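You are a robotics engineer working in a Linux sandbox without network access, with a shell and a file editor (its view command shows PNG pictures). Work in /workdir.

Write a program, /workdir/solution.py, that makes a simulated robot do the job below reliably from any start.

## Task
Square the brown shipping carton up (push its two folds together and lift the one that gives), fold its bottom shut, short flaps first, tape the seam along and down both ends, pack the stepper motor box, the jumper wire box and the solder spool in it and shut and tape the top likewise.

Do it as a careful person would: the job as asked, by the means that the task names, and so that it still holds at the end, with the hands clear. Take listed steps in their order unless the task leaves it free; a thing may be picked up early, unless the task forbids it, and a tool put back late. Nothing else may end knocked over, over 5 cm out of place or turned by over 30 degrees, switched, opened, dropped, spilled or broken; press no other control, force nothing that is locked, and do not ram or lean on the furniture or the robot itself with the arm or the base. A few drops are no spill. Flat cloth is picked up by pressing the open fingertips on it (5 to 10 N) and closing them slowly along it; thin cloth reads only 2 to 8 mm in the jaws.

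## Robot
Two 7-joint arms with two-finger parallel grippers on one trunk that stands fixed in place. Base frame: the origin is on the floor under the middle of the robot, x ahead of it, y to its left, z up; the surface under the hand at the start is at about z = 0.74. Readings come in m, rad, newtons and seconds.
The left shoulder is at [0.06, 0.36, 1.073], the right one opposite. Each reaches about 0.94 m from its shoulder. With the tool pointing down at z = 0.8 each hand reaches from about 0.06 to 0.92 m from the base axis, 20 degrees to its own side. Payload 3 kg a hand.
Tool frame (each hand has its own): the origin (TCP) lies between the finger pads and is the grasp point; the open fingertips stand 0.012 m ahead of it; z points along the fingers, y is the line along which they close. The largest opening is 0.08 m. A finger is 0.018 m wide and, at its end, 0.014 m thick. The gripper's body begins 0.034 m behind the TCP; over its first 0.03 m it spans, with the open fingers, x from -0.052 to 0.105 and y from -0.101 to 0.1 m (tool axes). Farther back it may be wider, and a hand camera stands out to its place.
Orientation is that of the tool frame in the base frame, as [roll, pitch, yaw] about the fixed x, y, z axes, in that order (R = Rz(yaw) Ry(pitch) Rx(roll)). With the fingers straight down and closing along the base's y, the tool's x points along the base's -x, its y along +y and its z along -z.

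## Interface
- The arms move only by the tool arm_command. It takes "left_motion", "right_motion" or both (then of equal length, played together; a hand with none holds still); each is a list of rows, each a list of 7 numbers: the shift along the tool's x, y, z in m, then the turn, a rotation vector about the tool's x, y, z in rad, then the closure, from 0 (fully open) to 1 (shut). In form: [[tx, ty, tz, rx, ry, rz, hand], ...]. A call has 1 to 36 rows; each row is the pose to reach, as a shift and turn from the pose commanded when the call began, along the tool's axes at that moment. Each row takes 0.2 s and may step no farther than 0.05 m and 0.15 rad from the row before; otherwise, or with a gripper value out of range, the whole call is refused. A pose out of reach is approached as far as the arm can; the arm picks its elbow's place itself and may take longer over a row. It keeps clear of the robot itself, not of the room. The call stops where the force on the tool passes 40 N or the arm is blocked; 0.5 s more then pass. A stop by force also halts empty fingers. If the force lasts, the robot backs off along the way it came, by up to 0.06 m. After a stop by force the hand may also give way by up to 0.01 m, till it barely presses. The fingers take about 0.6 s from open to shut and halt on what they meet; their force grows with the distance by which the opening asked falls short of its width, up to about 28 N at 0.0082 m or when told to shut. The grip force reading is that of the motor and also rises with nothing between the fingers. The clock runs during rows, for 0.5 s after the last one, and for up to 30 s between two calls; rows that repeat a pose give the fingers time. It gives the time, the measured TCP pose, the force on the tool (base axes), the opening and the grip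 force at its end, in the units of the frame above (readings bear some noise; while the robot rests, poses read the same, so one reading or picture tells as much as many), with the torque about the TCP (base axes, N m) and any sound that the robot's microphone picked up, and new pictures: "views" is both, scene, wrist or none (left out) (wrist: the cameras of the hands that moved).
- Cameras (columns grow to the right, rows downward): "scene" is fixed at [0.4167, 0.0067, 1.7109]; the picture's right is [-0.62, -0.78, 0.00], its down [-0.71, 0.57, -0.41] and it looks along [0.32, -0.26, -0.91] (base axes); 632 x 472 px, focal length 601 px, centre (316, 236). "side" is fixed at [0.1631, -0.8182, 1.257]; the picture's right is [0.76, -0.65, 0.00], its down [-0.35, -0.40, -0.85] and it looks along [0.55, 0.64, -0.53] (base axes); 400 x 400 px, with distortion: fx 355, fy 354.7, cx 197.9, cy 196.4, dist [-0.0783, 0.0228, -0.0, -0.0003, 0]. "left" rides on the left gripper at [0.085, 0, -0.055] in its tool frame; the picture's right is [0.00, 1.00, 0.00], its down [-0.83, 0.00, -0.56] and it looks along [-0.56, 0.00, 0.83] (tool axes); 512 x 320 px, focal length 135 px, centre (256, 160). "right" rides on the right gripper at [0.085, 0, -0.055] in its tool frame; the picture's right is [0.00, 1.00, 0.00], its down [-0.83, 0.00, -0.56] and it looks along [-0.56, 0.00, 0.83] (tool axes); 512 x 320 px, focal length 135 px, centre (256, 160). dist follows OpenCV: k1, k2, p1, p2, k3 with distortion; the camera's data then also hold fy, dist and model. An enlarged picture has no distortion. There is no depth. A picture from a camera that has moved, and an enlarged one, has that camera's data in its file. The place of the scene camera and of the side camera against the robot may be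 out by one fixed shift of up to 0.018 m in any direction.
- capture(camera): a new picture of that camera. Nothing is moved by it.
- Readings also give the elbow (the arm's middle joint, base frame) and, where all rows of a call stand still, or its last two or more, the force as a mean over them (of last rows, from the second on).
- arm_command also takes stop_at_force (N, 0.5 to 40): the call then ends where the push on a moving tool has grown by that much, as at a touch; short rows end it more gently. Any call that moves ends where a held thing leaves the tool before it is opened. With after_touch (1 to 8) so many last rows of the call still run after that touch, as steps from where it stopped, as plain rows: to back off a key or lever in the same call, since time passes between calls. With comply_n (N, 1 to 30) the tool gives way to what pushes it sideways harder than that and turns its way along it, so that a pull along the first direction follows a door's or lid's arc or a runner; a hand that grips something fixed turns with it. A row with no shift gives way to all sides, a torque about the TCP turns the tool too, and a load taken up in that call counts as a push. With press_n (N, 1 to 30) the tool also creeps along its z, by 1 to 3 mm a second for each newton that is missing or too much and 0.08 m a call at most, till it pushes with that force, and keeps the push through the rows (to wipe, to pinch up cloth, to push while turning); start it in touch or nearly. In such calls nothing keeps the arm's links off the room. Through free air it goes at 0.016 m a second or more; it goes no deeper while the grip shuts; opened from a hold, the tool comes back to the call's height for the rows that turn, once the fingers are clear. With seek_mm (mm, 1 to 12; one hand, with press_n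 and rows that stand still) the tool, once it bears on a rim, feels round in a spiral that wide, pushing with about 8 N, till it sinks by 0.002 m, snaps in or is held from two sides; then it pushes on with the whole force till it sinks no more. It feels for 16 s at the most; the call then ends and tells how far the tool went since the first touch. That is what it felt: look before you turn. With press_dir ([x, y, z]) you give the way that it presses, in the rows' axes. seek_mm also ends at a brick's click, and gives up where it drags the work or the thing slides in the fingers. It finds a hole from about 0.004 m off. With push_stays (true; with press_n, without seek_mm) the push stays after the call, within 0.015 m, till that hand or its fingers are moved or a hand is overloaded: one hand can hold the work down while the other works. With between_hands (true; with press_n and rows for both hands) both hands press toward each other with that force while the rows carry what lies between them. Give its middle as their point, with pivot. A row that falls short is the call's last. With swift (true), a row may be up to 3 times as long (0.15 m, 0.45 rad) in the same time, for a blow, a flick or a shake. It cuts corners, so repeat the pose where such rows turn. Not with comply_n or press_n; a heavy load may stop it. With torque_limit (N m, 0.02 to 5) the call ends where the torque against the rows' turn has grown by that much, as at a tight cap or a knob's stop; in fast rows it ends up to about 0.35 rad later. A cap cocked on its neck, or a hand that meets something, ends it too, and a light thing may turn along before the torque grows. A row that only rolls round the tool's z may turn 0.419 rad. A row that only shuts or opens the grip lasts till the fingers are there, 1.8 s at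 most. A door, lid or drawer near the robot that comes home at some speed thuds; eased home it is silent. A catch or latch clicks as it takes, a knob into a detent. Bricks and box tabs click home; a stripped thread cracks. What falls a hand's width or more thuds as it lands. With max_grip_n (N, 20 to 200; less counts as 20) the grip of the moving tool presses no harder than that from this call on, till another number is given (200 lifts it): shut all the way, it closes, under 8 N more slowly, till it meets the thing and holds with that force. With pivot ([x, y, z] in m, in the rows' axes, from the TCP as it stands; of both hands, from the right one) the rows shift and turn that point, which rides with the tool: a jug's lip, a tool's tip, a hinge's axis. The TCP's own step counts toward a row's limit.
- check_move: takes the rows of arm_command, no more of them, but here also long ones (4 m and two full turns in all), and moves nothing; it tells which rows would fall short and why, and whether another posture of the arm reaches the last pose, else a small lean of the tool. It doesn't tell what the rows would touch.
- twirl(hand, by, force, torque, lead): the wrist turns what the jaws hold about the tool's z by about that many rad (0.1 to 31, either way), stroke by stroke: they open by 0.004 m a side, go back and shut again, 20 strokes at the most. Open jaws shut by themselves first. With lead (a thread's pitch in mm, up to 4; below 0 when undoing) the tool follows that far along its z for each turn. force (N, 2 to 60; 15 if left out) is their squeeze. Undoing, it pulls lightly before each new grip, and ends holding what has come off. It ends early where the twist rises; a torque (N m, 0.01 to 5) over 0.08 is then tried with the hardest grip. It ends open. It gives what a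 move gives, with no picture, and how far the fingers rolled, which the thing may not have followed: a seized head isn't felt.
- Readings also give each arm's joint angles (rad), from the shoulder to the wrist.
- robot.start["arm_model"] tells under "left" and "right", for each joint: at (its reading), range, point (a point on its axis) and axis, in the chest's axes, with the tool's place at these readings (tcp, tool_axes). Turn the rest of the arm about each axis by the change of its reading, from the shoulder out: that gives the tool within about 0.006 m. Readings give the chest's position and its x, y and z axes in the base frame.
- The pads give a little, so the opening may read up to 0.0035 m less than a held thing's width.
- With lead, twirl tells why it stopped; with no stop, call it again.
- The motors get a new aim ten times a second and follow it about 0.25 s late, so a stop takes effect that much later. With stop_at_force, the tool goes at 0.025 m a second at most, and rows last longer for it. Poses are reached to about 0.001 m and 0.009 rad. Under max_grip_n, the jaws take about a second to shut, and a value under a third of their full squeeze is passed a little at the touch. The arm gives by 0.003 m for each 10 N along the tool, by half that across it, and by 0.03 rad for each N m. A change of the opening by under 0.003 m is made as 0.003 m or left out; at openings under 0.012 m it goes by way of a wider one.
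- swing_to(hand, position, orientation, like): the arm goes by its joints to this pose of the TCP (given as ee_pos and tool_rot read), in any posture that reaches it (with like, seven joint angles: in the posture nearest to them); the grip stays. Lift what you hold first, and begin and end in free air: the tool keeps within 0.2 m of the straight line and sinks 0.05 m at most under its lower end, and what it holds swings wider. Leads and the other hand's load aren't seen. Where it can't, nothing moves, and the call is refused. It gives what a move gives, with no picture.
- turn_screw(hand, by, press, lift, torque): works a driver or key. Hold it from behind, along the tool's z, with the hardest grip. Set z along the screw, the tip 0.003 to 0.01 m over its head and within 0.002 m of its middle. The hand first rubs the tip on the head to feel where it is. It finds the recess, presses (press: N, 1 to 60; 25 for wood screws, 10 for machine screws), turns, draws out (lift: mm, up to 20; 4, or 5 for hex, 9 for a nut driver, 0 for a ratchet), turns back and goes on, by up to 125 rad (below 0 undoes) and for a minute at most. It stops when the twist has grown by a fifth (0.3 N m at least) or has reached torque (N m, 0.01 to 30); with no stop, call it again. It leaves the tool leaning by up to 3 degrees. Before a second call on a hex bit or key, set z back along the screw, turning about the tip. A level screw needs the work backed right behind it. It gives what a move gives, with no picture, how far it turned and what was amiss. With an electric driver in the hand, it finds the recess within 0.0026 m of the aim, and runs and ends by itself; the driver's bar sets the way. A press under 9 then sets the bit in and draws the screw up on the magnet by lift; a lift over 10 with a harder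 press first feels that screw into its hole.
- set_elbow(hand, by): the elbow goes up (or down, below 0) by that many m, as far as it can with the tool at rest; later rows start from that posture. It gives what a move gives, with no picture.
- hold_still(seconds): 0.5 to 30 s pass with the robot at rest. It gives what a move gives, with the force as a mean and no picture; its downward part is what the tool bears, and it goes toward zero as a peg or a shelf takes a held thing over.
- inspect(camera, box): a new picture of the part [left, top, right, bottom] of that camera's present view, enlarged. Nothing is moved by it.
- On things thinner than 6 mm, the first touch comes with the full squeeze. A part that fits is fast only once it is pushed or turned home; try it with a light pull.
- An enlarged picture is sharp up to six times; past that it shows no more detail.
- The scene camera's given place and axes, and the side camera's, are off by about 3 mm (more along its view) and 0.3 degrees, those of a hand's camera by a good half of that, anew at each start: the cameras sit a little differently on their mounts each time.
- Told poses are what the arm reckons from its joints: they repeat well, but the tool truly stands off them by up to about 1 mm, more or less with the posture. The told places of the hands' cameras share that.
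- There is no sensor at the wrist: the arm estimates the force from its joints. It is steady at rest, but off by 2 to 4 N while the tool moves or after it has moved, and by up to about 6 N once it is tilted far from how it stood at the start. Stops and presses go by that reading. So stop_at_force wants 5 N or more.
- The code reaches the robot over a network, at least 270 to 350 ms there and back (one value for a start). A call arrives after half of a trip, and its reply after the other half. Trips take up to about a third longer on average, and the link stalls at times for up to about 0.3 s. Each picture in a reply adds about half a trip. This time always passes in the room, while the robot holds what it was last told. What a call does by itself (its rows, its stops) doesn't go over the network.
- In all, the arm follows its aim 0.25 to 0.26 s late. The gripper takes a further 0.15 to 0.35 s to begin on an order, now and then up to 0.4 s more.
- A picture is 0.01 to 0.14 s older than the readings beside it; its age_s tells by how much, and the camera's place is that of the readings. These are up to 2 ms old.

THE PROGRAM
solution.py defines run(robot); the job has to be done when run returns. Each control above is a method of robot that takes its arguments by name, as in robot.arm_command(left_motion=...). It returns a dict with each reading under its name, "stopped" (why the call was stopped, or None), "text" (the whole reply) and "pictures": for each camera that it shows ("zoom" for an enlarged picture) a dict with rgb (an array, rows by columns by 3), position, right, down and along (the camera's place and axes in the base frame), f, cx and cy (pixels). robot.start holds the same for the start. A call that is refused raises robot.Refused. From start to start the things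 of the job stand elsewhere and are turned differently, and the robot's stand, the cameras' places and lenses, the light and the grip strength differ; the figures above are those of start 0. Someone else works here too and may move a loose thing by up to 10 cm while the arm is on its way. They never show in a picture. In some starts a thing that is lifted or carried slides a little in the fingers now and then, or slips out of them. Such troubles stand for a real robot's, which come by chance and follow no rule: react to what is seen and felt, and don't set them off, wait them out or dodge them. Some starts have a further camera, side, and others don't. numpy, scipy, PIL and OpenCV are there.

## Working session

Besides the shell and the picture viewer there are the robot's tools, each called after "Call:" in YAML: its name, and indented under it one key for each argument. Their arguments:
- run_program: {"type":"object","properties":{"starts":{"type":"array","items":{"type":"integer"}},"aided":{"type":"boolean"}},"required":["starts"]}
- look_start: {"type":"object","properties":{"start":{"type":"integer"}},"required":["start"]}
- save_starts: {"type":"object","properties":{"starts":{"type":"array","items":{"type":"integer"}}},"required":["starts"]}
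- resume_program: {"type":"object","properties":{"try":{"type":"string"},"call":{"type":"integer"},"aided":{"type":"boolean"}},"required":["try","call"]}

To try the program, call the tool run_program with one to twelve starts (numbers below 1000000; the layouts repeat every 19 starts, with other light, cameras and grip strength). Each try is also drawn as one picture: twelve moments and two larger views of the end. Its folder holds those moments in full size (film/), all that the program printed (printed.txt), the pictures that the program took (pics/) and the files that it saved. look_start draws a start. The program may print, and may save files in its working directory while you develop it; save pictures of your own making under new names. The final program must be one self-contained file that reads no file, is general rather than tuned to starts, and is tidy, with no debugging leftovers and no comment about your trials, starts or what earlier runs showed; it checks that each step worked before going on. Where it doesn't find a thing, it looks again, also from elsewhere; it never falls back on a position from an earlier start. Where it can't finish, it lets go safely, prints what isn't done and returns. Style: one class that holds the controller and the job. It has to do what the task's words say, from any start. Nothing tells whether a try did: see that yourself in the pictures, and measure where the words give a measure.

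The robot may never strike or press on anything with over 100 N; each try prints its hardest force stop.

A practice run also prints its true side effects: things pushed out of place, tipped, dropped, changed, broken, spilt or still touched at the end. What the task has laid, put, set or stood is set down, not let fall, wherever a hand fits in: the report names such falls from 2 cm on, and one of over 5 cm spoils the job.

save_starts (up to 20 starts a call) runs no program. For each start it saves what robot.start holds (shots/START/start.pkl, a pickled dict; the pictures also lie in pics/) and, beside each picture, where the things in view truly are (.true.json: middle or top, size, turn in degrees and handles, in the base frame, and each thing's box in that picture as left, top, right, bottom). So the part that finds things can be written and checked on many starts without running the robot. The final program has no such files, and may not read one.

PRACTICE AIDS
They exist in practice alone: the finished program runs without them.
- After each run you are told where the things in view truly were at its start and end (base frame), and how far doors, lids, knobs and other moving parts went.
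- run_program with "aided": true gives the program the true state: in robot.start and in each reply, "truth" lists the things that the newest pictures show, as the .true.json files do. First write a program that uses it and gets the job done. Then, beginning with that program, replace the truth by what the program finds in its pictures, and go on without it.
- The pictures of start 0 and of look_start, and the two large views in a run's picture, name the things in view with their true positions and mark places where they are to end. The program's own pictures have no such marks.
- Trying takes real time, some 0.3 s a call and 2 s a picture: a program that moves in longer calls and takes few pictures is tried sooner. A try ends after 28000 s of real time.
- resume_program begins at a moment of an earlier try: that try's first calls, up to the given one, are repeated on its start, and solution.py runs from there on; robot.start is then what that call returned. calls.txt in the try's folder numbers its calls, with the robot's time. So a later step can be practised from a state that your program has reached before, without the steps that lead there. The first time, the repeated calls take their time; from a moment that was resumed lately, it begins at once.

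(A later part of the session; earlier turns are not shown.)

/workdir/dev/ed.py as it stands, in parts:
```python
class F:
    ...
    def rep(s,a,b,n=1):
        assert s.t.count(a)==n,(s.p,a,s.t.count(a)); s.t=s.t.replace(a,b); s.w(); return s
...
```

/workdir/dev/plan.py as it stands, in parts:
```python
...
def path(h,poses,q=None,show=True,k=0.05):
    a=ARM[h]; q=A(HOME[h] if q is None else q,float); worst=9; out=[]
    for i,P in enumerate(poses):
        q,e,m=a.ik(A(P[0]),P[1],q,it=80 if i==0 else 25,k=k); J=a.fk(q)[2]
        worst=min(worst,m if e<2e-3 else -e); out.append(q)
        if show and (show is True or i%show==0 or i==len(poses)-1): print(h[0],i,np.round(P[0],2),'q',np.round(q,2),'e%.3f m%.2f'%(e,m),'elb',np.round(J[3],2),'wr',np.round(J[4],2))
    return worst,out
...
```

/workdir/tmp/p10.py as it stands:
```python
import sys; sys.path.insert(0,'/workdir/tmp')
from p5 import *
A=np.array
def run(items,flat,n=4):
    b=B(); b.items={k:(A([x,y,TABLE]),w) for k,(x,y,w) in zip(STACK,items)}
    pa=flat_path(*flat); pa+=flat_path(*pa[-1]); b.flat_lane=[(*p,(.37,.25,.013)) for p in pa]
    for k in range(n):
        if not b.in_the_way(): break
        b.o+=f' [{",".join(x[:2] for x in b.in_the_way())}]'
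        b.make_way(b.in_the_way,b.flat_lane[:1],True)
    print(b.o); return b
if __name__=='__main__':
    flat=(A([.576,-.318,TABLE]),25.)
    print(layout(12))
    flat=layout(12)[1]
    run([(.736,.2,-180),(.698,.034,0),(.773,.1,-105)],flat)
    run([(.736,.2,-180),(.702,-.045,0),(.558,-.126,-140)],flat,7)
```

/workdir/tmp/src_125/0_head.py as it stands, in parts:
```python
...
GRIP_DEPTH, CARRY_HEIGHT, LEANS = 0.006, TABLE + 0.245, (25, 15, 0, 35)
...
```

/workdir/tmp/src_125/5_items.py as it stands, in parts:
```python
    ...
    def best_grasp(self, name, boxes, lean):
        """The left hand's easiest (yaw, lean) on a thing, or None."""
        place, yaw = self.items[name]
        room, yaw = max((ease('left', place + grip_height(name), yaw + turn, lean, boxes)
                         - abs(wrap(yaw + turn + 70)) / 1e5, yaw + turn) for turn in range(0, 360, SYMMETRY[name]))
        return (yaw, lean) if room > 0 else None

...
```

```bash
cd /workdir; cat tmp/p5.py; python3 tmp/p10.py
```

```text
"""pure planning test"""
import sys,time,glob,os; sys.path.insert(0,'/workdir/dev'); sys.path.insert(0,'/workdir/tmp')
os.environ['OMP_NUM_THREADS']='1'
import warnings; warnings.simplefilter('ignore')
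from p1 import layout
exec(''.join(open(f).read() for f in sorted(glob.glob('/workdir/src/[0-9]_*.py'))))
class B(CartonPacker):
    def __init__(s): s.o=''; s.n=0; s.aim={h:(HOME[h],down(0)) for h in SIDES}
    def confirm(s,*a): pass
    def move(s,*a,**k): pass
    def slide_item(s,name,shift,hand,*a): s.o+=f' >{hand[0]}{name[:2]}{np.round((s.items[name][0]+shift)[:2]*100).astype(int)}'; s.n+=1
    def shift_item(s,m,g,sp,boxes): s.o+=f' {m[:2]}{np.round(sp[0][:2]*100).astype(int)}{sp[1]}/{g[1]}'; s.n+=1
def random_layout(rng):
    while True:
        base=layout(int(rng.integers(19))); flat=(base[1][0]+np.r_[rng.normal(0,.03,2),0],base[1][1]+rng.normal(0,15)); it={}; boxes=[(*flat,(.37,.25,.013))]
        for n in STACK:
            for _ in range(100):
                p=layout(int(rng.integers(19)))[0][list(STACK)[rng.integers(3)]][0]+np.r_[rng.normal(0,.02,2),0]; y=rng.uniform(-180,180)
                if p[1]<.21 and min(distance(outline(n,p,y),x).min() for x in boxes)>.025 and (p[0]<.85 or p[1]>.05): it[n]=p,y; boxes.append((p,y,SIZES[n])); break
        if len(it)==3: return it,flat,None
layout0=cache(layout); layout=lambda s:(dict(layout0(s)[0]),*layout0(s)[1:])
def jolt(b,n,rng,boxes):
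    for _ in range(200):
        p=b.items[n][0]+rot(Z,rng.uniform(0,360))@X*rng.uniform(.05,.1); o=outline(n,p,b.items[n][1])
        if min(distance(o,x).min() for x in b.things_besides(n)+boxes)>.01 and (p[0]<.84 or p[1]>.12) and p[1]<.26 and np.hypot(p[0]-.06,p[1]-.36)<.89:
            b.items[n]=p,b.items[n][1]; b.o+=f' MOVED{n[:2]}{np.round(p[:2]*100).astype(int)}{b.items[n][1]:.0f}'; return
def one(arg):
    s,seed=arg; rng=np.random.default_rng([seed,s])
    it,flat,T=layout(s) if s<19 else random_layout(rng); t0=time.time(); b=B(); b.items=it; b.o=f'{s:2d}.{seed}'; b.carton=STATION,22
    if s>18: b.o+=''.join(f' {n[:2]}({p[0]:.2f},{p[1]:.2f},{y:.0f})' for n,(p,y) in it.items())+':'
    pa=flat_path(*flat); pa+=flat_path(*pa[-1]); b.flat_lane=[(*p,(.37,.25,.013)) for p in pa]
    if seed%2: jolt(b,list(STACK)[rng.integers(3)],rng,b.flat_lane[:1])
    try:
      for k in range(9):
        if not b.in_the_way(): break
        b.make_way(b.in_the_way,b.flat_lane[:1],True)
      else: raise RuntimeError('aside')
      b.o+=' ||'; moved=rng.integers(3) if seed and seed%2==0 else -1
      for i,n in enumerate(STACK):
        if i==moved: jolt(b,n,rng,[(STATION,22,(.23,.16,.1))])
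        for k in range(7):
            if b.packing_grasp(n): break
            b.make_way(lambda: [] if b.packing_grasp(n) else [n],OPEN_CARTON,False)
        else: raise RuntimeError(n[:2])
        del b.items[n]
    except RuntimeError as e: b.o+=' FAIL '+str(e)
    return b.o+f' t{time.time()-t0:.0f}',b.n
if __name__=='__main__':
    import multiprocessing as mp
    R=list(mp.Pool(2).imap(one,eval(sys.argv[1])))
    for o,n in R:
        if 'FAIL' in o or n>5 or len(sys.argv)>2: print(o[:230])
    print('fails',sum('FAIL' in o for o,n in R),'of',len(R),'mean steps',np.mean([n for o,n in R]),'slides',sum(o.count('>') for o,n in R))
({'jumper wire box': (array([0.604, 0.088, 0.74 ]), -100.0), 'solder spool': (array([ 0.702, -0.045,  0.74 ]), 85.0), 'stepper motor box': (array([ 0.558, -0.126,  0.74 ]), -140.0)}, (array([ 0.57535, -0.3183 ,  0.74   ]), np.float64(24.77514056883192)), {'stepper motor box': {'name': 'stepper motor box', 'centre': [0.558, -0.126, 0.764], 'size': [0.056, 0.05, 0.048], 'yaw': -50.0, 'tilt': 0, 'foot_top_z': [0.74, 0.788], 'box': [182, 219, 220, 256]}, 'brown shipping carton inside': {'name': 'brown shipping carton inside', 'top': [0.625, -0.247, 0.818], 'size': [0.208, 0.138], 'yaw': -155.0}, 'jumper wire box': {'name': 'jumper wire box', 'centre': [0.604, 0.088, 0.755], 'size': [0.048, 0.105, 0.03], 'yaw': -10.0, 'tilt': 0, 'foot_top_z': [0.74, 0.77], 'box': [116, 270, 178, 330]}, 'solder spool': {'name': 'solder spool', 'centre': [0.702, -0.045, 0.755], 'size': [0.054, 0.054, 0.03], 'yaw': 175.0, 'tilt': 0, 'foot_top_z': [0.74, 0.77], 'box': [98, 241, 130, 269]}, 'brown shipping carton back top flap': {'name': 'brown shipping carton back top flap', 'centre': [0.544, -0.431, 0.751], 'handles': [[0.557, -0.458, 0.751]], 'moves': 'turns', 'axis':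 [0.91, 0.42, 0.0], 'pivot': [0.529, -0.396, 0.751], 'now': 0.0, 'shut_open': [90.0, 0.0], 'box': [179, 190, 265, 205]}, 'brown shipping carton back wall': {'name': 'brown shipping carton back wall', 'centre': [0.507, -0.35, 0.751], 'moves': 'turns', 'axis': [-0.42, 0.91, 0.0], 'pivot': [0.407, -0.396, 0.749], 'now': 178.0, 'shut_open': [90.0, 0.0], 'box': [184, 197, 286, 220]}, 'brown shipping carton front top flap': {'name': 'brown shipping carton front top flap', 'centre': [0.681, -0.368, 0.742], 'handles': [[0.693, -0.395, 0.742]], 'moves': 'turns', 'axis': [-0.91, -0.42, 0.0], 'pivot': [0.665, -0.334, 0.742], 'now': 0.0, 'shut_open': [90.0, 0.0]}, 'brown shipping carton left top flap': {'name': 'brown shipping carton left top flap', 'centre': [0.711, -0.35, 0.748], 'handles': [[0.723, -0.377, 0.748]], 'moves': 'turns', 'axis': [0.91, 0.42, -0.03], 'pivot': [0.695, -0.316, 0.748], 'now': 0.0, 'shut_open': [90.0, 0.0], 'box': [121, 196, 184, 213]}, 'brown shipping carton left wall': {'name': 'brown shipping carton left wall', 'centre': [0.676, -0.273, 0.748], 'moves': 'turns', 'axis': [-0.42, 0.91, 0.0], 'pivot': [0.607, -0.304, 0.749], 'now': 2.0, 'shut_open': [90.0, 0.0], 'box': [123, 206, 195, 228]}, 'brown shipping carton back bottom flap': {'name': 'brown shipping carton back bottom flap', 'centre': [0.47, -0.27, 0.751], 'handles': [[0.425, -0.257, 0.751]], 'moves': 'turns', 'axis': [-0.91, -0.42, 0.0], 'pivot': [0.486, -0.304, 0.751], 'now': 0.0, 'shut_open': [90.0, 0.0], 'box': [198, 210, 301, 231]}, 'brown shipping carton right bottom flap': {'name': 'brown shipping carton right bottom flap', 'centre': [0.44, -0.288, 0.744], 'handles': [[0.449, -0.251, 0.744]], 'moves': 'turns', 'axis': [0.91, 0.42, -0.03], 'pivot': [0.456, -0.322, 0.744], 'now': -0.0, 'shut_open':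 [90.0, 0.0], 'box': [236, 222, 299, 231]}, 'brown shipping carton front bottom flap': {'name': 'brown shipping carton front bottom flap', 'centre': [0.607, -0.207, 0.742], 'handles': [[0.627, -0.165, 0.742]], 'moves': 'turns', 'axis': [0.91, 0.42, 0.0], 'pivot': [0.622, -0.242, 0.742], 'now': 0.0, 'shut_open': [90.0, 0.0], 'box': [130, 229, 237, 244]}, 'brown shipping carton left bottom flap': {'name': 'brown shipping carton left bottom flap', 'centre': [0.64, -0.196, 0.748], 'handles': [[0.606, -0.179, 0.749]], 'moves': 'turns', 'axis': [-0.91, -0.42, 0.03], 'pivot': [0.656, -0.231, 0.748], 'now': 0.0, 'shut_open': [90.0, 0.0], 'box': [130, 219, 196, 242]}, 'red tape gun': {'name': 'red tape gun', 'centre': [0.611, -0.648, 0.769], 'size': [0.307, 0.125, 0.058], 'yaw': -11.0, 'tilt': 0, 'foot_top_z': [0.74, 0.798], 'handles': [[0.516, -0.647, 0.769]], 'box': [168, 155, 258, 183]}, 'leaflet': {'name': 'leaflet', 'centre': [0.926, -0.257, 0.873], 'size': [0.42, 0.193, 0.265], 'yaw': -93.0, 'tilt': 0, 'foot_top_z': [0.74, 1.005], 'box': [-11, 95, 125, 258]}, 'purple resistor block': {'name': 'purple resistor block', 'centre': [0.662, 0.368, 0.765], 'size': [0.018, 0.032, 0.041], 'yaw': -90.0, 'tilt': 0, 'foot_top_z': [0.745, 0.786]}})
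 [so] >lso[73  3] [so] >lso[70  3] [so] >lso[73  3] [so] >lso[70  3]
 [so,st] >lso[73 -4] [so,st] >lso[73 -2] [so,st] >lso[73  2] [so,st] >lso[75  4] [so,st] >lso[75  7] [so,st] ju[78 20]-180/25 [so,st] so[68 21]-15/25
```

```bash
cd /workdir; cat src/6_job.py; cat src/7_run.txt
```

```text
    # ------------------------------------------------------------------ the job
    # Each stage first looks. It tells True if it sees its work done, and otherwise works on it.

    def lay_ready(self):
        """Moves the things out of the way, and then the flat carton into place."""
        centre, angle = self.flat = self.find_flat(self.flat)
        self.align_scene_camera(centre, angle)
        path = flat_path(centre, angle)
        self.flat_lane = [(*pose, (FLAT_LENGTH, FLAT_WIDTH, 0.013)) for pose in path + flat_path(*path[-1])]
        self.find_items(STACK, ['scene', 'left'])
        self.go_home()
        self.expect(FLAT, centre, angle)
        if self.in_the_way():
            self.make_way(self.in_the_way, self.flat_lane[:1], aside=True)
        elif abs(angle - 90) < 6 and np.linalg.norm(centre - FLAT_PLACE) < 0.012:
            return True
        elif np.linalg.norm((centre - SHOULDER)[:2]) > 0.77:
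            self.drag_flat(centre, TURNING_PLACE)
            self.flat = TURNING_PLACE, angle
        else:
            self.turn_flat(centre, angle)
            self.flat = path[-1]

    def square_carton(self):
        offset = X * (FLAT_LENGTH - LENGTH) / 2
        if self.lying is not None:
            middle, angle, wall = self.find_lying()
            if wall > 68:
                return True
            if wall > 12:
                return self.square_up(middle - rot(Z, angle) @ offset, angle, int(wall))
        if self.lay_ready():
            centre, angle = self.flat
            self.lying = (*(centre + rot(Z, angle) @ (offset + X * 0.015))[:2], angle, 80)
            self.square_up(centre, angle)

    def turn_bottom_up(self):
        if self.carton:
            with suppress(LookupError):
                return bool(self.find_standing(RIM_BOTTOM_UP, (0, 0)))
        middle, angle, wall = self.find_lying()
        self.carton = None
        middle = middle - rot(Z, angle) @ X * WIDTH * cos(wall) / 2 + Z * 0.0785
        self.roll_over(middle, angle - 90, 0.113, Z * 0.042, STATION + Z * 0.126, 0, 0.165, 0)
        self.carton = STATION, 90

    def line_up(self, goal, rim, *flaps):
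        """Brings the open carton into place. Until its bottom is taped, it has to be held square too."""
        centre, yaw, skew, _, _ = self.find_standing(rim, *flaps)
        if abs(yaw - STATION_YAW) < 6 and np.linalg.norm(centre - goal) < 0.02 and (abs(skew) < 6 or self.taped):
            return True
        self.swivel(centre, yaw, rim, goal)

    def open_wide(self):
        if self.line_up(STATION, RIM_UPRIGHT, (0, 0), (0, SPREAD)):
            return self.found[-1] < -35 or self.spread_long_flaps(*self.carton, RIM_UPRIGHT)

    def shut_short_flaps(self, rim, long):
        centre, yaw, _, short, _ = self.find_standing(rim, (0, long), (88, long))
        if short > 55:
            return True
        self.fold_short_flaps(centre, yaw, rim)

    def shut_long_flaps(self, rim, long):
        centre, yaw, _, _, long = self.find_standing(rim, (88, long), (88, 42))
        if long > 25:
            return True
        self.fold_long_flaps(centre, yaw, rim, int(long) - 6)

    def find_folded(self, rim):
        return self.find_standing(rim, (88, 40), (88, 88))

    def lay_gun_ready(self, rim):
        """A gun that has fallen is drawn into the open, laid on its plate and turned so that it can be gripped."""
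        centre, turned, *_ = self.find_folded(rim)
        carton = [(centre, turned, (LENGTH + 0.01, WIDTH + 0.01, rim - TABLE + 0.02))]
        place, yaw, turn, pitch = self.find_gun(['scene', 'right'], self.sought(*self.found)[0][1])
        if not turn and place[1] < -0.34 and abs(yaw - GUN_YAW) < 45:
            return True
        if turn % 180:
            if pitch < -35 or hand_clearance(place + Z * 0.108, down(30 + wrap(yaw - 30, 180)), carton) > -0.01:
                return self.topple_gun(place, yaw, turn, pitch)
        elif np.linalg.norm(place - CLEARING) < 0.05:
            return self.flip_gun(place, yaw) if turn else self.steer_gun(place, yaw)
        else:
            goal = CLEARING if place[1] < -0.28 else np.r_[np.clip(place[0], 0.38, 0.77), place[1] - 0.16, TABLE]
            if pose := best_press(place + Z * 0.052, goal - place, carton):
                return self.slide_gun(place, goal, *pose)
        if np.linalg.norm(centre - TAPING_PLACE) > 0.07:
            raise RuntimeError('the tape gun is out of reach')
        self.go_home()
        self.shift_carton(rim, self.find_folded(rim)[0] + unit(centre - place) * 0.05)

    def tape_seam(self, rim):
        if not self.lay_gun_ready(rim):
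            return False
        if self.taped == rim:
            shift, turn = (np.linalg.norm(now - first) for now, first in zip(self.gun, self.gun_home))
            if shift > 0.025 or turn > 15:
                self.take_gun()
                return self.put_gun_back()
        self.go_home()
        centre, yaw, _, _, long = self.find_folded(rim)
        if long > 75 and self.taped == rim:
            return True
        if not ready_for_tape(centre, yaw, rim):
            return self.shift_carton(rim, TAPING_PLACE)
        self.hold_flaps_shut(centre, yaw, rim)
        self.take_gun()
        self.run_tape(centre, yaw, rim)
        self.put_gun_back()
        self.move(left=self.shifted('left', Z * 0.1))

    def turn_upright(self):
        centre, yaw, *_ = self.find_standing(RIM_BOTTOM_UP, (90, 90))
        self.roll_over(centre + Z * 0.126, yaw, 0.078, 0 * Z, STATION + Z * 0.113, STATION_YAW, 0.182, 15)
        self.expect(ON_END, STATION, STATION_YAW)
        self.roll_over(STATION + Z * 0.113, STATION_YAW, 0.078, Z * 0.01 - X * 0.03, STATION + Z * 0.052, STATION_YAW, 0.14, 15)
        self.carton = STATION, STATION_YAW
        self.go_home()
        return bool(self.find_standing(RIM_UPRIGHT, (0, 0)))

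    def pack(self, name):
        if not self.open_wide():
            return False
        if self.brought != name:
            self.find_items(self.items, ['scene', 'left'], self.sought(*self.found)[0][1])
            self.go_home()
            along, across, _ = abs((self.items[name][0] - STATION) @ rot(Z, STATION_YAW))
            if along < 0.13 and across < 0.165:
                return self.uncover(name)
            grasp = self.packing_grasp(name)
            if not grasp:
                return self.make_way(lambda: [] if self.packing_grasp(name) else [name], OPEN_CARTON, aside=False)
            self.take_item(name, *grasp)
            self.brought = name
            self.lower_into(name)
        inside = self.find_inside(name)
        if not inside:
            self.brought = None
            return False
        along, across, _ = (inside[0] - self.slot(name)) @ rot(Z, self.carton[1])
        if name == JUMPER or abs(across) < 0.009 or abs(along) > 0.014:
            del self.items[name]
            return True
        self.items[name] = inside
        self.take_item(name, self.carton[1] - 90, np.interp(STACK[name][0] + across, *zip(STACK[STEPPER][::2], STACK[SPOOL][::2])))
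        self.lower_into(name)

    def stages(self):
        closing = {rim: [(f"fold the {end}'s short flaps", partial(self.shut_short_flaps, rim, long)),
                         (f"fold the {end}'s long flaps", partial(self.shut_long_flaps, rim, long)),
                         (f'tape the {end}', partial(self.tape_seam, rim))]
                   for rim, long, end in ((RIM_BOTTOM_UP, 0, 'bottom'), (RIM_UPRIGHT, SPREAD, 'top'))}
        return [('square the carton up', self.square_carton),
                ('turn it bottom up', self.turn_bottom_up),
                ('line it up', partial(self.line_up, TAPING_PLACE, RIM_BOTTOM_UP, (0, 0))),
                *closing[RIM_BOTTOM_UP],
                ('turn it upright', self.turn_upright),
                ("open the top's long flaps", self.open_wide),
                *((f'pack the {name}', partial(self.pack, name)) for name in STACK),
                *closing[RIM_UPRIGHT]]

    def back_off(self):
        """Sets down what the hands hold and takes them clear."""
        for hand, put_back in (('right', self.put_gun_back), ('left', self.put_item_back)) * 2:
            if self.holds(hand):
                with suppress(RuntimeError):
                    put_back()
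        for hand in filter(self.holds, SIDES):
            self.move_hand(hand, (np.r_[self.aim[hand][0][:2], TABLE + TIP],), stop_at_force=8, may_stop=True)
        self.loaded.clear()
        self.move(**{hand: [(None, None, 0)] * 3 + [self.shifted(hand, Z * 0.1 * (self.aim[hand][0][2] < 1.03))] for hand in SIDES},
                  may_stop=True)
        self.go_home()

    def see_through(self, stage):
        troubles = 0
        for _ in range(40):
            try:
                self.go_home()
                if stage():
                    return
            except (RuntimeError, self.robot.Refused) as trouble:
                print(f'Starting over, since {trouble}.')
                troubles += 4 if 'force' in str(trouble) or 'blocked' in str(trouble) else 1
                if troubles > 12:
                    break
                self.back_off()
        raise RuntimeError('it failed again and again')

    def do_job(self):
        stages = self.stages()
        try:
            self.go_home()
            self.learn_cameras()
            while stages:
                self.see_through(stages[0][1])
                del stages[0]
            self.go_home()
        except Exception as trouble:
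            with suppress(RuntimeError, self.robot.Refused):
                self.back_off()
            print(f'Stopped, since {trouble}. Not done:', '; '.join(name for name, _ in stages) or 'taking the hands home')


def run(robot):
    CartonPacker(robot).do_job()
```

```bash
cd /workdir; pkill -f p11.py; python3 - <<'E'
import sys; sys.path.insert(0,'dev')
from ed import F
f=F('5')
f.rep("if apart[mover] < 0.16 and any(self.best_grasp(name, rest, lean) for lean in LEANS):","if any(self.best_grasp(name, rest, lean) for lean in LEANS):")
f.rep("A move that carries the named thing, or one that hinders its grasp, to a good spot; or None.","A move that carries the named thing to a good spot, or else one that hinders its grasp or takes its spot; or None.")
E
cat dev/ed.py; grep -n "hinders" src/5_items.py; python3 tmp/p10.py | tail -2
```

```text
class F:
    def __init__(s,n):
        import glob; s.p=glob.glob(f'/workdir/src/{n}*.py')[0]; s.t=open(s.p).read()
    def rep(s,a,b,n=1):
        assert s.t.count(a)==n,(s.p,a,s.t.count(a)); s.t=s.t.replace(a,b); s.w(); return s
    def cut(s,a,b,new):
        i=s.t.index(a); j=s.t.index(b,i) if b else len(s.t); s.t=s.t[:i]+new+s.t[j:]; s.w(); return s
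    def w(s): open(s.p,'w').write(s.t)
57:        """A move that carries the named thing to a good spot, or else one that hinders its grasp or takes its spot; or None."""
 [so] ju[78 21]-195/25 [so] so[68 21]-15/25
 [so,st] st[76  8]-30/0 [so] ju[77 20]-195/25 [so] so[68 21]-15/25
```

```bash
cd /workdir; nproc; (setsid nohup python3 tmp/p11.py 'range(0,240)' > tmp/p11_b.txt 2>&1 &) ; ls runs | tail -14; cat src/4_steps.py | sed -n 1,140p
```

```text
2
123_start6
124_start6
125_start1032
125_start1033
125_start1034
125_start1035
125_start1036
125_start1037
125_start1038
125_start1039
125_start1040
125_start1041
125_start1042
125_start1043

    # ------------------------------------------------------------------ the flat carton

    def drag_flat(self, centre, goal):
        """Slides the flat carton to the goal under the right hand's open fingertips."""
        press, end = centre + Z * 0.019, goal + Z * 0.019
        self.move(right=(press + Z * 0.15, down(0), 0))
        self.confirm()
        self.move(right=[(press + Z * 0.04,), (press + Z * 0.012, None, None, 0.07), (press, None, None, 0.015)])
        self.move(right=[(end,), (end + Z * 0.12, None, None, 0.15)], speed=0.08)

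    def turn_flat(self, centre, angle):
        """Slides and turns the flat carton along its path under both hands' fingertips."""
        path = flat_path(centre, angle)
        middle = (path[0][1] + path[-1][1]) / 2

        def hands(place, turn, height):
            return [(place + rot(Z, turn - middle) @ Y * side * 0.1 + Z * height, down(turn - middle - side * 90), 0.7)
                    for side in SIDES.values()]

        self.move_both([hands(*path[0], 0.15), hands(*path[0], 0.09)])
        self.confirm()
        self.move_both(paced(0.1, hands(*path[0], 0.031)) + paced(0.015, hands(*path[0], 0.0195)))
        self.move_both([hands(*pose, 0.0195) for pose in path[1:]], speed=0.1)
        self.move_both([hands(*path[-1], 0.15)])

    def square_up(self, centre, angle, risen=0):
        """Pushes the two folds together, lifts the right one and bends the creases past square.

        centre is that of the carton when flat, risen the angle by which its short walls stand already.
        """
        u = rot(Z, angle) @ X
        across = np.cross(Z, u)
        fixed = centre + u * FLAT_LENGTH / 2
        crease = fixed - u * 0.22
        upright = frame(-Z, u), frame(-Z, -u)

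        def beside(clear, height):
            return [(centre + side * u * (FLAT_LENGTH / 2 + clear) + Z * height, axes, 0.3)
                    for side, axes in zip(SIDES.values(), upright)]

        def hands(wall, push=0.0):
            give = u * push / 2400
            tilt = rot(across, np.interp(wall, [20, 45], [0, 22]))
            room = max(0, 0.019 - 0.068 * cos(wall) / sin(wall)) + max(0, wall - 112) * 0.0012
            stop = fixed + u * (0.018 + room) - give + Z * 0.003 + tilt @ (Z * TIP - u * FINGER_WIDTH / 2)
            lean = rot(across, np.interp(wall, [55, 105], [0, 35]))
            fold = crease - u * (0.15 * cos(wall) + CARD * sin(wall)) + give + Z * (CARD + WIDTH * sin(wall))
            depth = np.interp(wall, [30, 80], [0.005, 0.017])
            return (stop, tilt @ upright[0]), (fold + lean @ (Z * (TIP - depth) - u * FINGER_WIDTH / 2), lean @ upright[1])

        if risen:
            for clear, height in ((0.04, 0.15), (0.03, 0)):
                self.move_both([[(tcp + side * u * clear + Z * height, axes, 0.3)
                                 for side, (tcp, axes) in zip(SIDES.values(), hands(risen))]])
        else:
            self.move_both([beside(0.025, 0.15), beside(0.025, 0.08)])
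            self.confirm()
            self.move_both([beside(0.025, 0.04)] + paced(0.05, beside(0.025, 0.015), beside(0.007, 0.015)))
            self.move_both([hands(2, 28)], speed=0.02)
            self.move_both([hands(wall, 28) for wall in range(3, 12)], speed=0.04)
        self.move_both([hands(wall, max(2, 28 * (12 / wall) ** 1.6)) for wall in range(min(max(12, risen), 60), 61, 2)], speed=0.05)
        self.move_both([hands(wall) for wall in (*range(63, 114, 3), *range(114, 135, 2))], speed=0.08)
        self.call('hold_still', seconds=2)
        self.move(right=[(hands(wall)[1][0] + Z * 0.0006 * (134 - wall),) for wall in range(134, 85, -4)], speed=0.1)
        self.move(left=self.shifted('left', u * 0.04 + Z * 0.2) + (upright[0],),
                  right=self.shifted('right', Z * 0.04 - u * 0.09) + (upright[1],))

    # ------------------------------------------------------------------ turning the carton

    def roll_over(self, centre, yaw, half, hold, goal, last_yaw, swing, lean, by=90):
        """Takes the carton between both hands and rolls it away from the robot, by a quarter turn or less.

        half is half its size between the hands, hold the point pressed as seen from its centre,
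        goal where that centre is set down and swing the height that it needs on the way.
        """
        def hands(middle, part, clear):
            axes = rot(Z, yaw + (last_yaw - yaw) * part) @ rot(Y, 90 - by + by * part)
            poses = []
            for side in SIDES.values():
                tool = frame(-side * Y * cos(lean) + X * sin(lean), -X)
                tcp = touching(hold + side * Y * (half + clear), side * Y, tool, 0.55)
                poses.append((middle + axes @ tcp, axes @ tool, 0.55))
            return poses

        high = [np.r_[point[:2], TABLE + swing] for point in (centre, goal)]
        self.move_both([hands(centre + Z * 0.1, 0, 0.07)])
        self.confirm()
        self.move_both([hands(centre, 0, 0.025)])
        free = self.force('left') - self.force('right')
        self.move_both([hands(centre, 0, -0.004)], speed=0.04)
        if (self.force('left') - self.force('right') - free) @ rot(Z, yaw) @ Y < 6:
            raise RuntimeError('the carton is not between the hands')
        self.move_both([hands(high[0], 0, -0.004)], speed=0.1)
        self.move_both([hands(high[0] + (high[1] - high[0]) * part, part, -0.004) for part in np.linspace(0, 1, 14)[1:]]
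                       + [hands(goal + Z * 0.012, 1, -0.004)], speed=0.15)
        self.move_both([hands(goal, 1, -0.004), hands(goal, 1, 0.006)], speed=0.03)
        self.move_both([hands(goal, 1, 0.04), hands(goal + Z * 0.1, 1, 0.07)])

    def shift_carton(self, rim, goal):
        """Lifts the carton, whose flaps are folded, by its sides and sets it down at the goal, turned for the work."""
        (centre, yaw), middle = self.carton, Z * (rim - TABLE - HEIGHT / 2)
        self.roll_over(centre + middle, yaw, 0.078, X * -0.03, goal + middle, STATION_YAW, middle[2] + 0.012, 15, by=0)
        self.carton = goal, STATION_YAW

    def swivel(self, centre, yaw, rim, goal):
        """Lifts the carton by its short flaps, which holds it square, and sets it down at the goal, turned for the work."""
        def hands(part, height, closure):
            turn, middle = yaw + (STATION_YAW - yaw) * part, centre + (goal - centre) * part
            return [(middle + rot(Z, turn) @ (side * (X * LENGTH / 2 + Y * 0.012)) + Z * (rim - TABLE + height),
                     down(turn - side * 90, -5), closure) for side in SIDES.values()]

        self.move(**{hand: self.turning(hand, pose[0], yaw - SIDES[hand] * 90, -5) for hand, pose in zip(SIDES, hands(0, 0.14, 0))})
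        self.confirm()
        self.move_both([hands(0, 0.1, 0.4), hands(0, 0.056, 0.4)], speed=0.12)
        self.move_both([hands(0, 0.056, 1)] * 2, max_grip_n=20)
        self.move_both([hands(part, 0.066, 1) for part in np.linspace(0, 1, 12)], speed=0.1)
        self.move_both([hands(1, 0.056, 1)], speed=0.03)
        self.move_both([hands(1, 0.056, 0.6)] * 4 + [hands(1, 0.14, 0.6)])
        self.carton = goal, STATION_YAW

    # ------------------------------------------------------------------ flaps

    def fold_short_flaps(self, centre, yaw, rim):
        """Pushes both short flaps in, and so far down that they stay level.

        The open hands straddle the end walls, askew so as to fit between the long flaps. Their inner fingers do the work.
        """
        def hands(inward, height, lean=5):
            poses = []
            for side in SIDES.values():
                tool = rot(Z, yaw) @ rot(Y, side * lean) @ rot(X, -side * 10) @ down(-32 - side * 90)
                pad = np.array([side * (LENGTH / 2 - inward), 0, rim - TABLE - CARD + height])
                poses.append((centre + rot(Z, yaw) @ pad - tool @ (Z * TIP - Y * OPENING / 2), tool, 0))
            return poses

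        self.move(**{hand: self.turning(hand, pose[0], yaw - 32 - SIDES[hand] * 90, -10) + [pose]
                     for hand, pose in zip(SIDES, hands(-0.04, 0.11, -10))})
        self.confirm()
        self.move_both([hands(-0.04, 0.05, -6)], speed=0.12)
```

```bash
cd /workdir; cat src/3_vision.py
```

```text
    # ------------------------------------------------------------------ looking

    def learn_cameras(self):
        """Notes each camera's colour cast and how it sits on its hand."""
        for name in CAMERAS:
            picture = self.call('capture', camera=name)['pictures'][name]
            self.cameras[name] = {key: picture[key] for key in ('position', 'right', 'down', 'along', 'f', 'cx', 'cy')}
            self.cameras[name].update(shift=np.zeros(3), cast=colour_cast(picture), size=picture['rgb'].shape[1::-1],
                                      pose=self.pose(name) if name in SIDES else None)

    def camera(self, name):
        camera = self.cameras[name]
        if name not in SIDES:
            return dict(camera, position=camera['position'] + camera['shift'])
        (then, first), (now, axes) = camera['pose'], self.pose(name)
        turn = axes @ first.T
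        return dict(camera, position=now + turn @ (camera['position'] - then),
                    **{key: turn @ camera[key] for key in ('right', 'down', 'along')})

    def robot_parts(self, camera):
        """The parts of the robot that can hide things from this camera."""
        parts = []
        for hand, side in SIDES.items():
            (tcp, axes), half = self.pose(hand), self.gap(hand) / 2
            tool = [np.r_[block((-0.011, 0.011), (way * (half - 0.001), way * (half + 0.016)), [0.013]),
                          block((-0.014, 0.014), (way * (half - 0.001), way * (half + 0.03)), [-0.036])] for way in (1, -1)]
            tool.append(block((-0.05, 0.026), (-0.104, 0.104), (-0.1, -0.034)))
            if hand != camera:
                tool += [block((0.03, 0.108), (-0.045, 0.045), (-0.08, -0.03)),
                         block((-0.055, 0.055), (-0.055, 0.055), (-0.3, -0.1))]
                joints = tcp - axes[:, 2] * WRIST, self.reading[hand + '_elbow'], SHOULDER * [1, side, 1]
                bulks = [block(*[(-size, size)] * 3) + joint for size, joint in zip((0.07, 0.07, 0.065), joints)]
                bulks.append(block((-0.12, 0.12), (-0.12, 0.12), (-0.05, 0.05)) + joints[0] + unit(joints[1] - joints[0]) * 0.09)
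                parts += [np.vstack([bulks[0], bulks[1], bulks[3]]), np.vstack(bulks[1:3])]
            parts += [tcp + part @ axes.T for part in tool]
        eye = self.camera(camera)
        return [part for part in parts if ((part - eye['position']) @ eye['along']).max() > 0.03]

    def view(self, name, screens=(), around=None):
        """A new picture with its colour maps, blank where the robot or the screens hide things; enlarged round given points."""
        camera = self.camera(name)
        if around is None:
            picture, middle = self.call('capture', camera=name)['pictures'][name], STATION
        else:
            pixels, middle = np.clip(project(camera, around), 0, camera['size']), around.mean(axis=0)
            box = np.r_[pixels.min(axis=0), pixels.max(axis=0)].astype(int)
            if min(box[2:] - box[:2]) < 12:
                return None
            picture = self.call('inspect', camera=name, box=box.tolist())['pictures']['zoom']
        picture = dict(picture, position=picture['position'] + camera['shift'])
        scale = np.clip((middle - camera['position']) @ camera['along'], 0.08, None) / picture['f']
        free = 1 - silhouette(picture, [*self.robot_parts(name), *screens])
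        maps = {colour: values * free for colour, values in colour_maps(picture, camera['cast'], scale).items()}
        return dict(picture, scale=scale, free=free, **maps)

    def measure(self, model, guesses, steps, cameras, screens=()):
        """Fits a model that is near one of the guesses to enlarged pictures. Gives its parameters and their likeness."""
        guesses = np.atleast_2d(guesses)
        points = np.vstack([part for guess in guesses for _, parts in model(*guess) for part in parts])
        around = np.vstack([points + corner for corner in block((-0.04, 0.04), (-0.04, 0.04), [0])])
        views = self.views = [view for view in (self.view(name, screens, around) for name in cameras) if view]
        score = likeness if model is resting_gun else match     # the gun's guesses differ much in area
        found = max((fit(views, model, guess, steps) for guess in guesses), key=lambda found: score(views, model(*found)))
        return found, likeness(views, model(*found))

    def search(self, model, rests, steps, camera, screens, within=BENCH):
        """Seeks a model all over a box's floor in one camera's picture. Gives its parameters and their likeness."""
        view = self.view(camera, screens)
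        colour, parts = model(*STATION[:2], 0, *rests[0])[0]
        area = cv2.countNonZero(silhouette(view, parts))
        _, _, stats, centres = cv2.connectedComponentsWithStats(np.uint8(view[colour] > 0))
        best = (None, 0)
        for centre, rest in product(centres[1:][(stats[1:, 4] > area / 8) & (stats[1:, 4] < area * 8)], rests):
            guesses = []
            for yaw in range(0, 360, 20):
                anchor = np.vstack(model(0, 0, yaw, *rest)[0][1]).mean(axis=0)
                guesses.append((*(back_project(view, centre + 0.5, anchor[2]) - anchor)[:2], yaw, *rest))
            guess = max(guesses, key=lambda guess: match([view], model(*guess)))
            if distance(np.r_[guess[:2], TABLE], within) < 0:
                found = fit([view], model, guess, steps)
                best = max(best, (found, likeness([view], model(*found))), key=lambda result: result[1])
        return best

    def locate(self, what, model, near, rests, steps, cameras, screens=()):
        """A model's parameters: x, y, yaw and the rest, for which there may be several guesses.

        They are measured near the given (place, yaw), else sought all over the table and from other places too.
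        """
        def measured(*guesses):
            self.found, sure = self.measure(model, guesses, steps, cameras, screens)
            if what in STACK:                                   # the hand's camera is enough where the other one is dazzled
                sure = max(sure, likeness(self.views[-1:], model(*self.found)) - 0.1)
            return sure > enough

        self.sought, self.screens, enough = model, screens, SURE.get(what, 0.8)
        if near and measured(*((*near[0][:2], near[1], *rest) for rest in rests)):
            return self.found
        hands, results = [name for name in cameras if name in SIDES], []
        for places in zip(*(LOOKOUTS[hand] for hand in hands)):
            self.go_home(*hands)
            self.move(**{hand: (np.array(place),) for hand, place in zip(hands, places)})
            results += [self.search(model, rests, steps, camera, screens) for camera in ('scene', *hands)]
            for rough, sure in sorted(results, key=lambda result: -result[1]):
                if sure > enough - 0.1 and measured(rough):
                    return self.found
        raise LookupError(f'the {what} is not to be seen')

    def find(self, name, cameras, near=None, screens=()):
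        """The (place, yaw) of a thing that lies on the table."""
        x, y, yaw = self.locate(name, partial(placed, LOOKS[name]), near, [()], first_steps(name), cameras, screens)
        return np.array([x, y, TABLE]), yaw

    def find_items(self, names, cameras, screens=()):
        """Looks for the things to pack. A pose that is known already is kept if the pictures bear it out."""
        for name in names:
            known = self.items.get(name)
            place, yaw = self.find(name, cameras, known, screens)
            if not known or np.linalg.norm(place - known[0]) > 0.007 or abs(yaw - known[1]) > 5:
                self.items[name] = place, yaw

    def find_gun(self, cameras, screens=()):
        """Measures the tape gun. Gives its place, its yaw, its turn about the handle and, standing on its roll, its pitch."""
        for _ in range(2):                                      # once more if it lies at the pictures' margin
            if self.locate(GUN, resting_gun, self.gun, GUN_RESTS, (0.006, 0.006, 8, 0, 0, 0), cameras, screens)[3] % 180:
                self.found = fit(self.views, resting_gun, self.found, (0.006, 0.006, 8, 0, 8, 0))
            x, y, yaw, turn, pitch, _ = self.found
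            last, self.gun = self.gun, (np.array([x, y, TABLE]), GUN_YAW + wrap(yaw - GUN_YAW))
            if not last or np.linalg.norm(self.gun[0] - last[0]) < 0.04:
                break
        return *self.gun, turn, pitch

    def find_flat(self, near=None):
        """The flat carton's centre and the way from its raised fold to the other, told by the slots between its flaps."""
        def slot(angle):
            points = block(np.arange(0.02, 0.05, 0.001), np.r_[-0.115:-0.06:0.005, 0.065:0.12:0.005], [0.008])
            depth = 0
            for view in self.views:
                pixels = np.float32(project(view, centre + points @ rot(Z, -angle)) - 0.5).reshape(30, -1, 2)
                in_sight = cv2.remap(view['free'], pixels, None, cv2.INTER_NEAREST).all(axis=0)
                if in_sight.sum() > 4:
                    profile = np.median(cv2.remap(tints(view)[..., 2], pixels, None, cv2.INTER_LINEAR)[:, in_sight], axis=1)
                    depth += min(np.median(profile[:6]), np.median(profile[-6:])) - profile.min()
            return depth

        centre, yaw = self.find(FLAT, tuple(SIDES), near)
        return centre, 90 + wrap(max((yaw, yaw + 180), key=slot) - 90)

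    def align_scene_camera(self, centre, angle):
        """Corrects the scene camera's place by the flat carton, as the hands' cameras have measured it."""
        found, sure = self.measure(partial(placed, LOOKS[FLAT]), (*centre[:2], angle), first_steps(FLAT), ['scene'])
        shift = self.cameras['scene']['shift'] + np.r_[centre[:2] - found[:2], 0]
        if sure > 0.65 and np.linalg.norm(shift) < 0.03:
            self.cameras['scene']['shift'] = shift

    def find_lying(self):
        """Measures the carton on its side. Gives the middle of that side, its angle and that of the short walls."""
        x, y, angle, wall = self.lying = self.locate('carton', lying_carton, (self.lying, self.lying[2]), [self.lying[3:]],
                                                     (0.01, 0.01, 4, 10), CAMERAS)
        if abs(wrap(angle - 90)) > 90:
            angle, wall = angle + 180, 180 - wall
        return np.array([x, y, TABLE]), 90 + wrap(angle - 90), wall

    def find_standing(self, rim, *flaps):
        """Measures the standing carton, whose flaps should be at one of these (short, long) angles.

        Gives its centre, its yaw, its skew and the two angles.
        """
        x, y, yaw, *angles = self.locate('carton', partial(standing_carton, rim), self.carton, [(0, *angles) for angles in flaps],
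                                         (0.008, 0.008, 4, 4, 15, 15), CAMERAS)
        self.carton = np.array([x, y, TABLE]), self.carton[1] + wrap(yaw - self.carton[1], 180)
        return *self.carton, *angles

    def expect(self, name, place, yaw):
        self.sought, self.found, self.screens = partial(placed, HUES.get(name, LOOKS[name])), np.r_[place[:2], yaw], ()

    def confirm(self, cameras=CAMERAS, tolerance=0.01):
        """Makes sure, just before touching it, that the thing found last is still there. Gives how far off it looks."""
        steps = np.r_[0.006, 0.006, np.zeros(len(self.found) - 2)]
        found, _ = self.measure(self.sought, self.found, steps, cameras, self.screens)
        there, here = (max(likeness(self.views, [layer]) for layer in self.sought(*pose)) for pose in (self.found, found))
        offset = np.r_[found[:2] - self.found[:2], 0]
        if here < 0.5 or np.linalg.norm(offset) > tolerance and here > there + 0.03:
            raise RuntimeError('the thing has been moved')
        return offset
```

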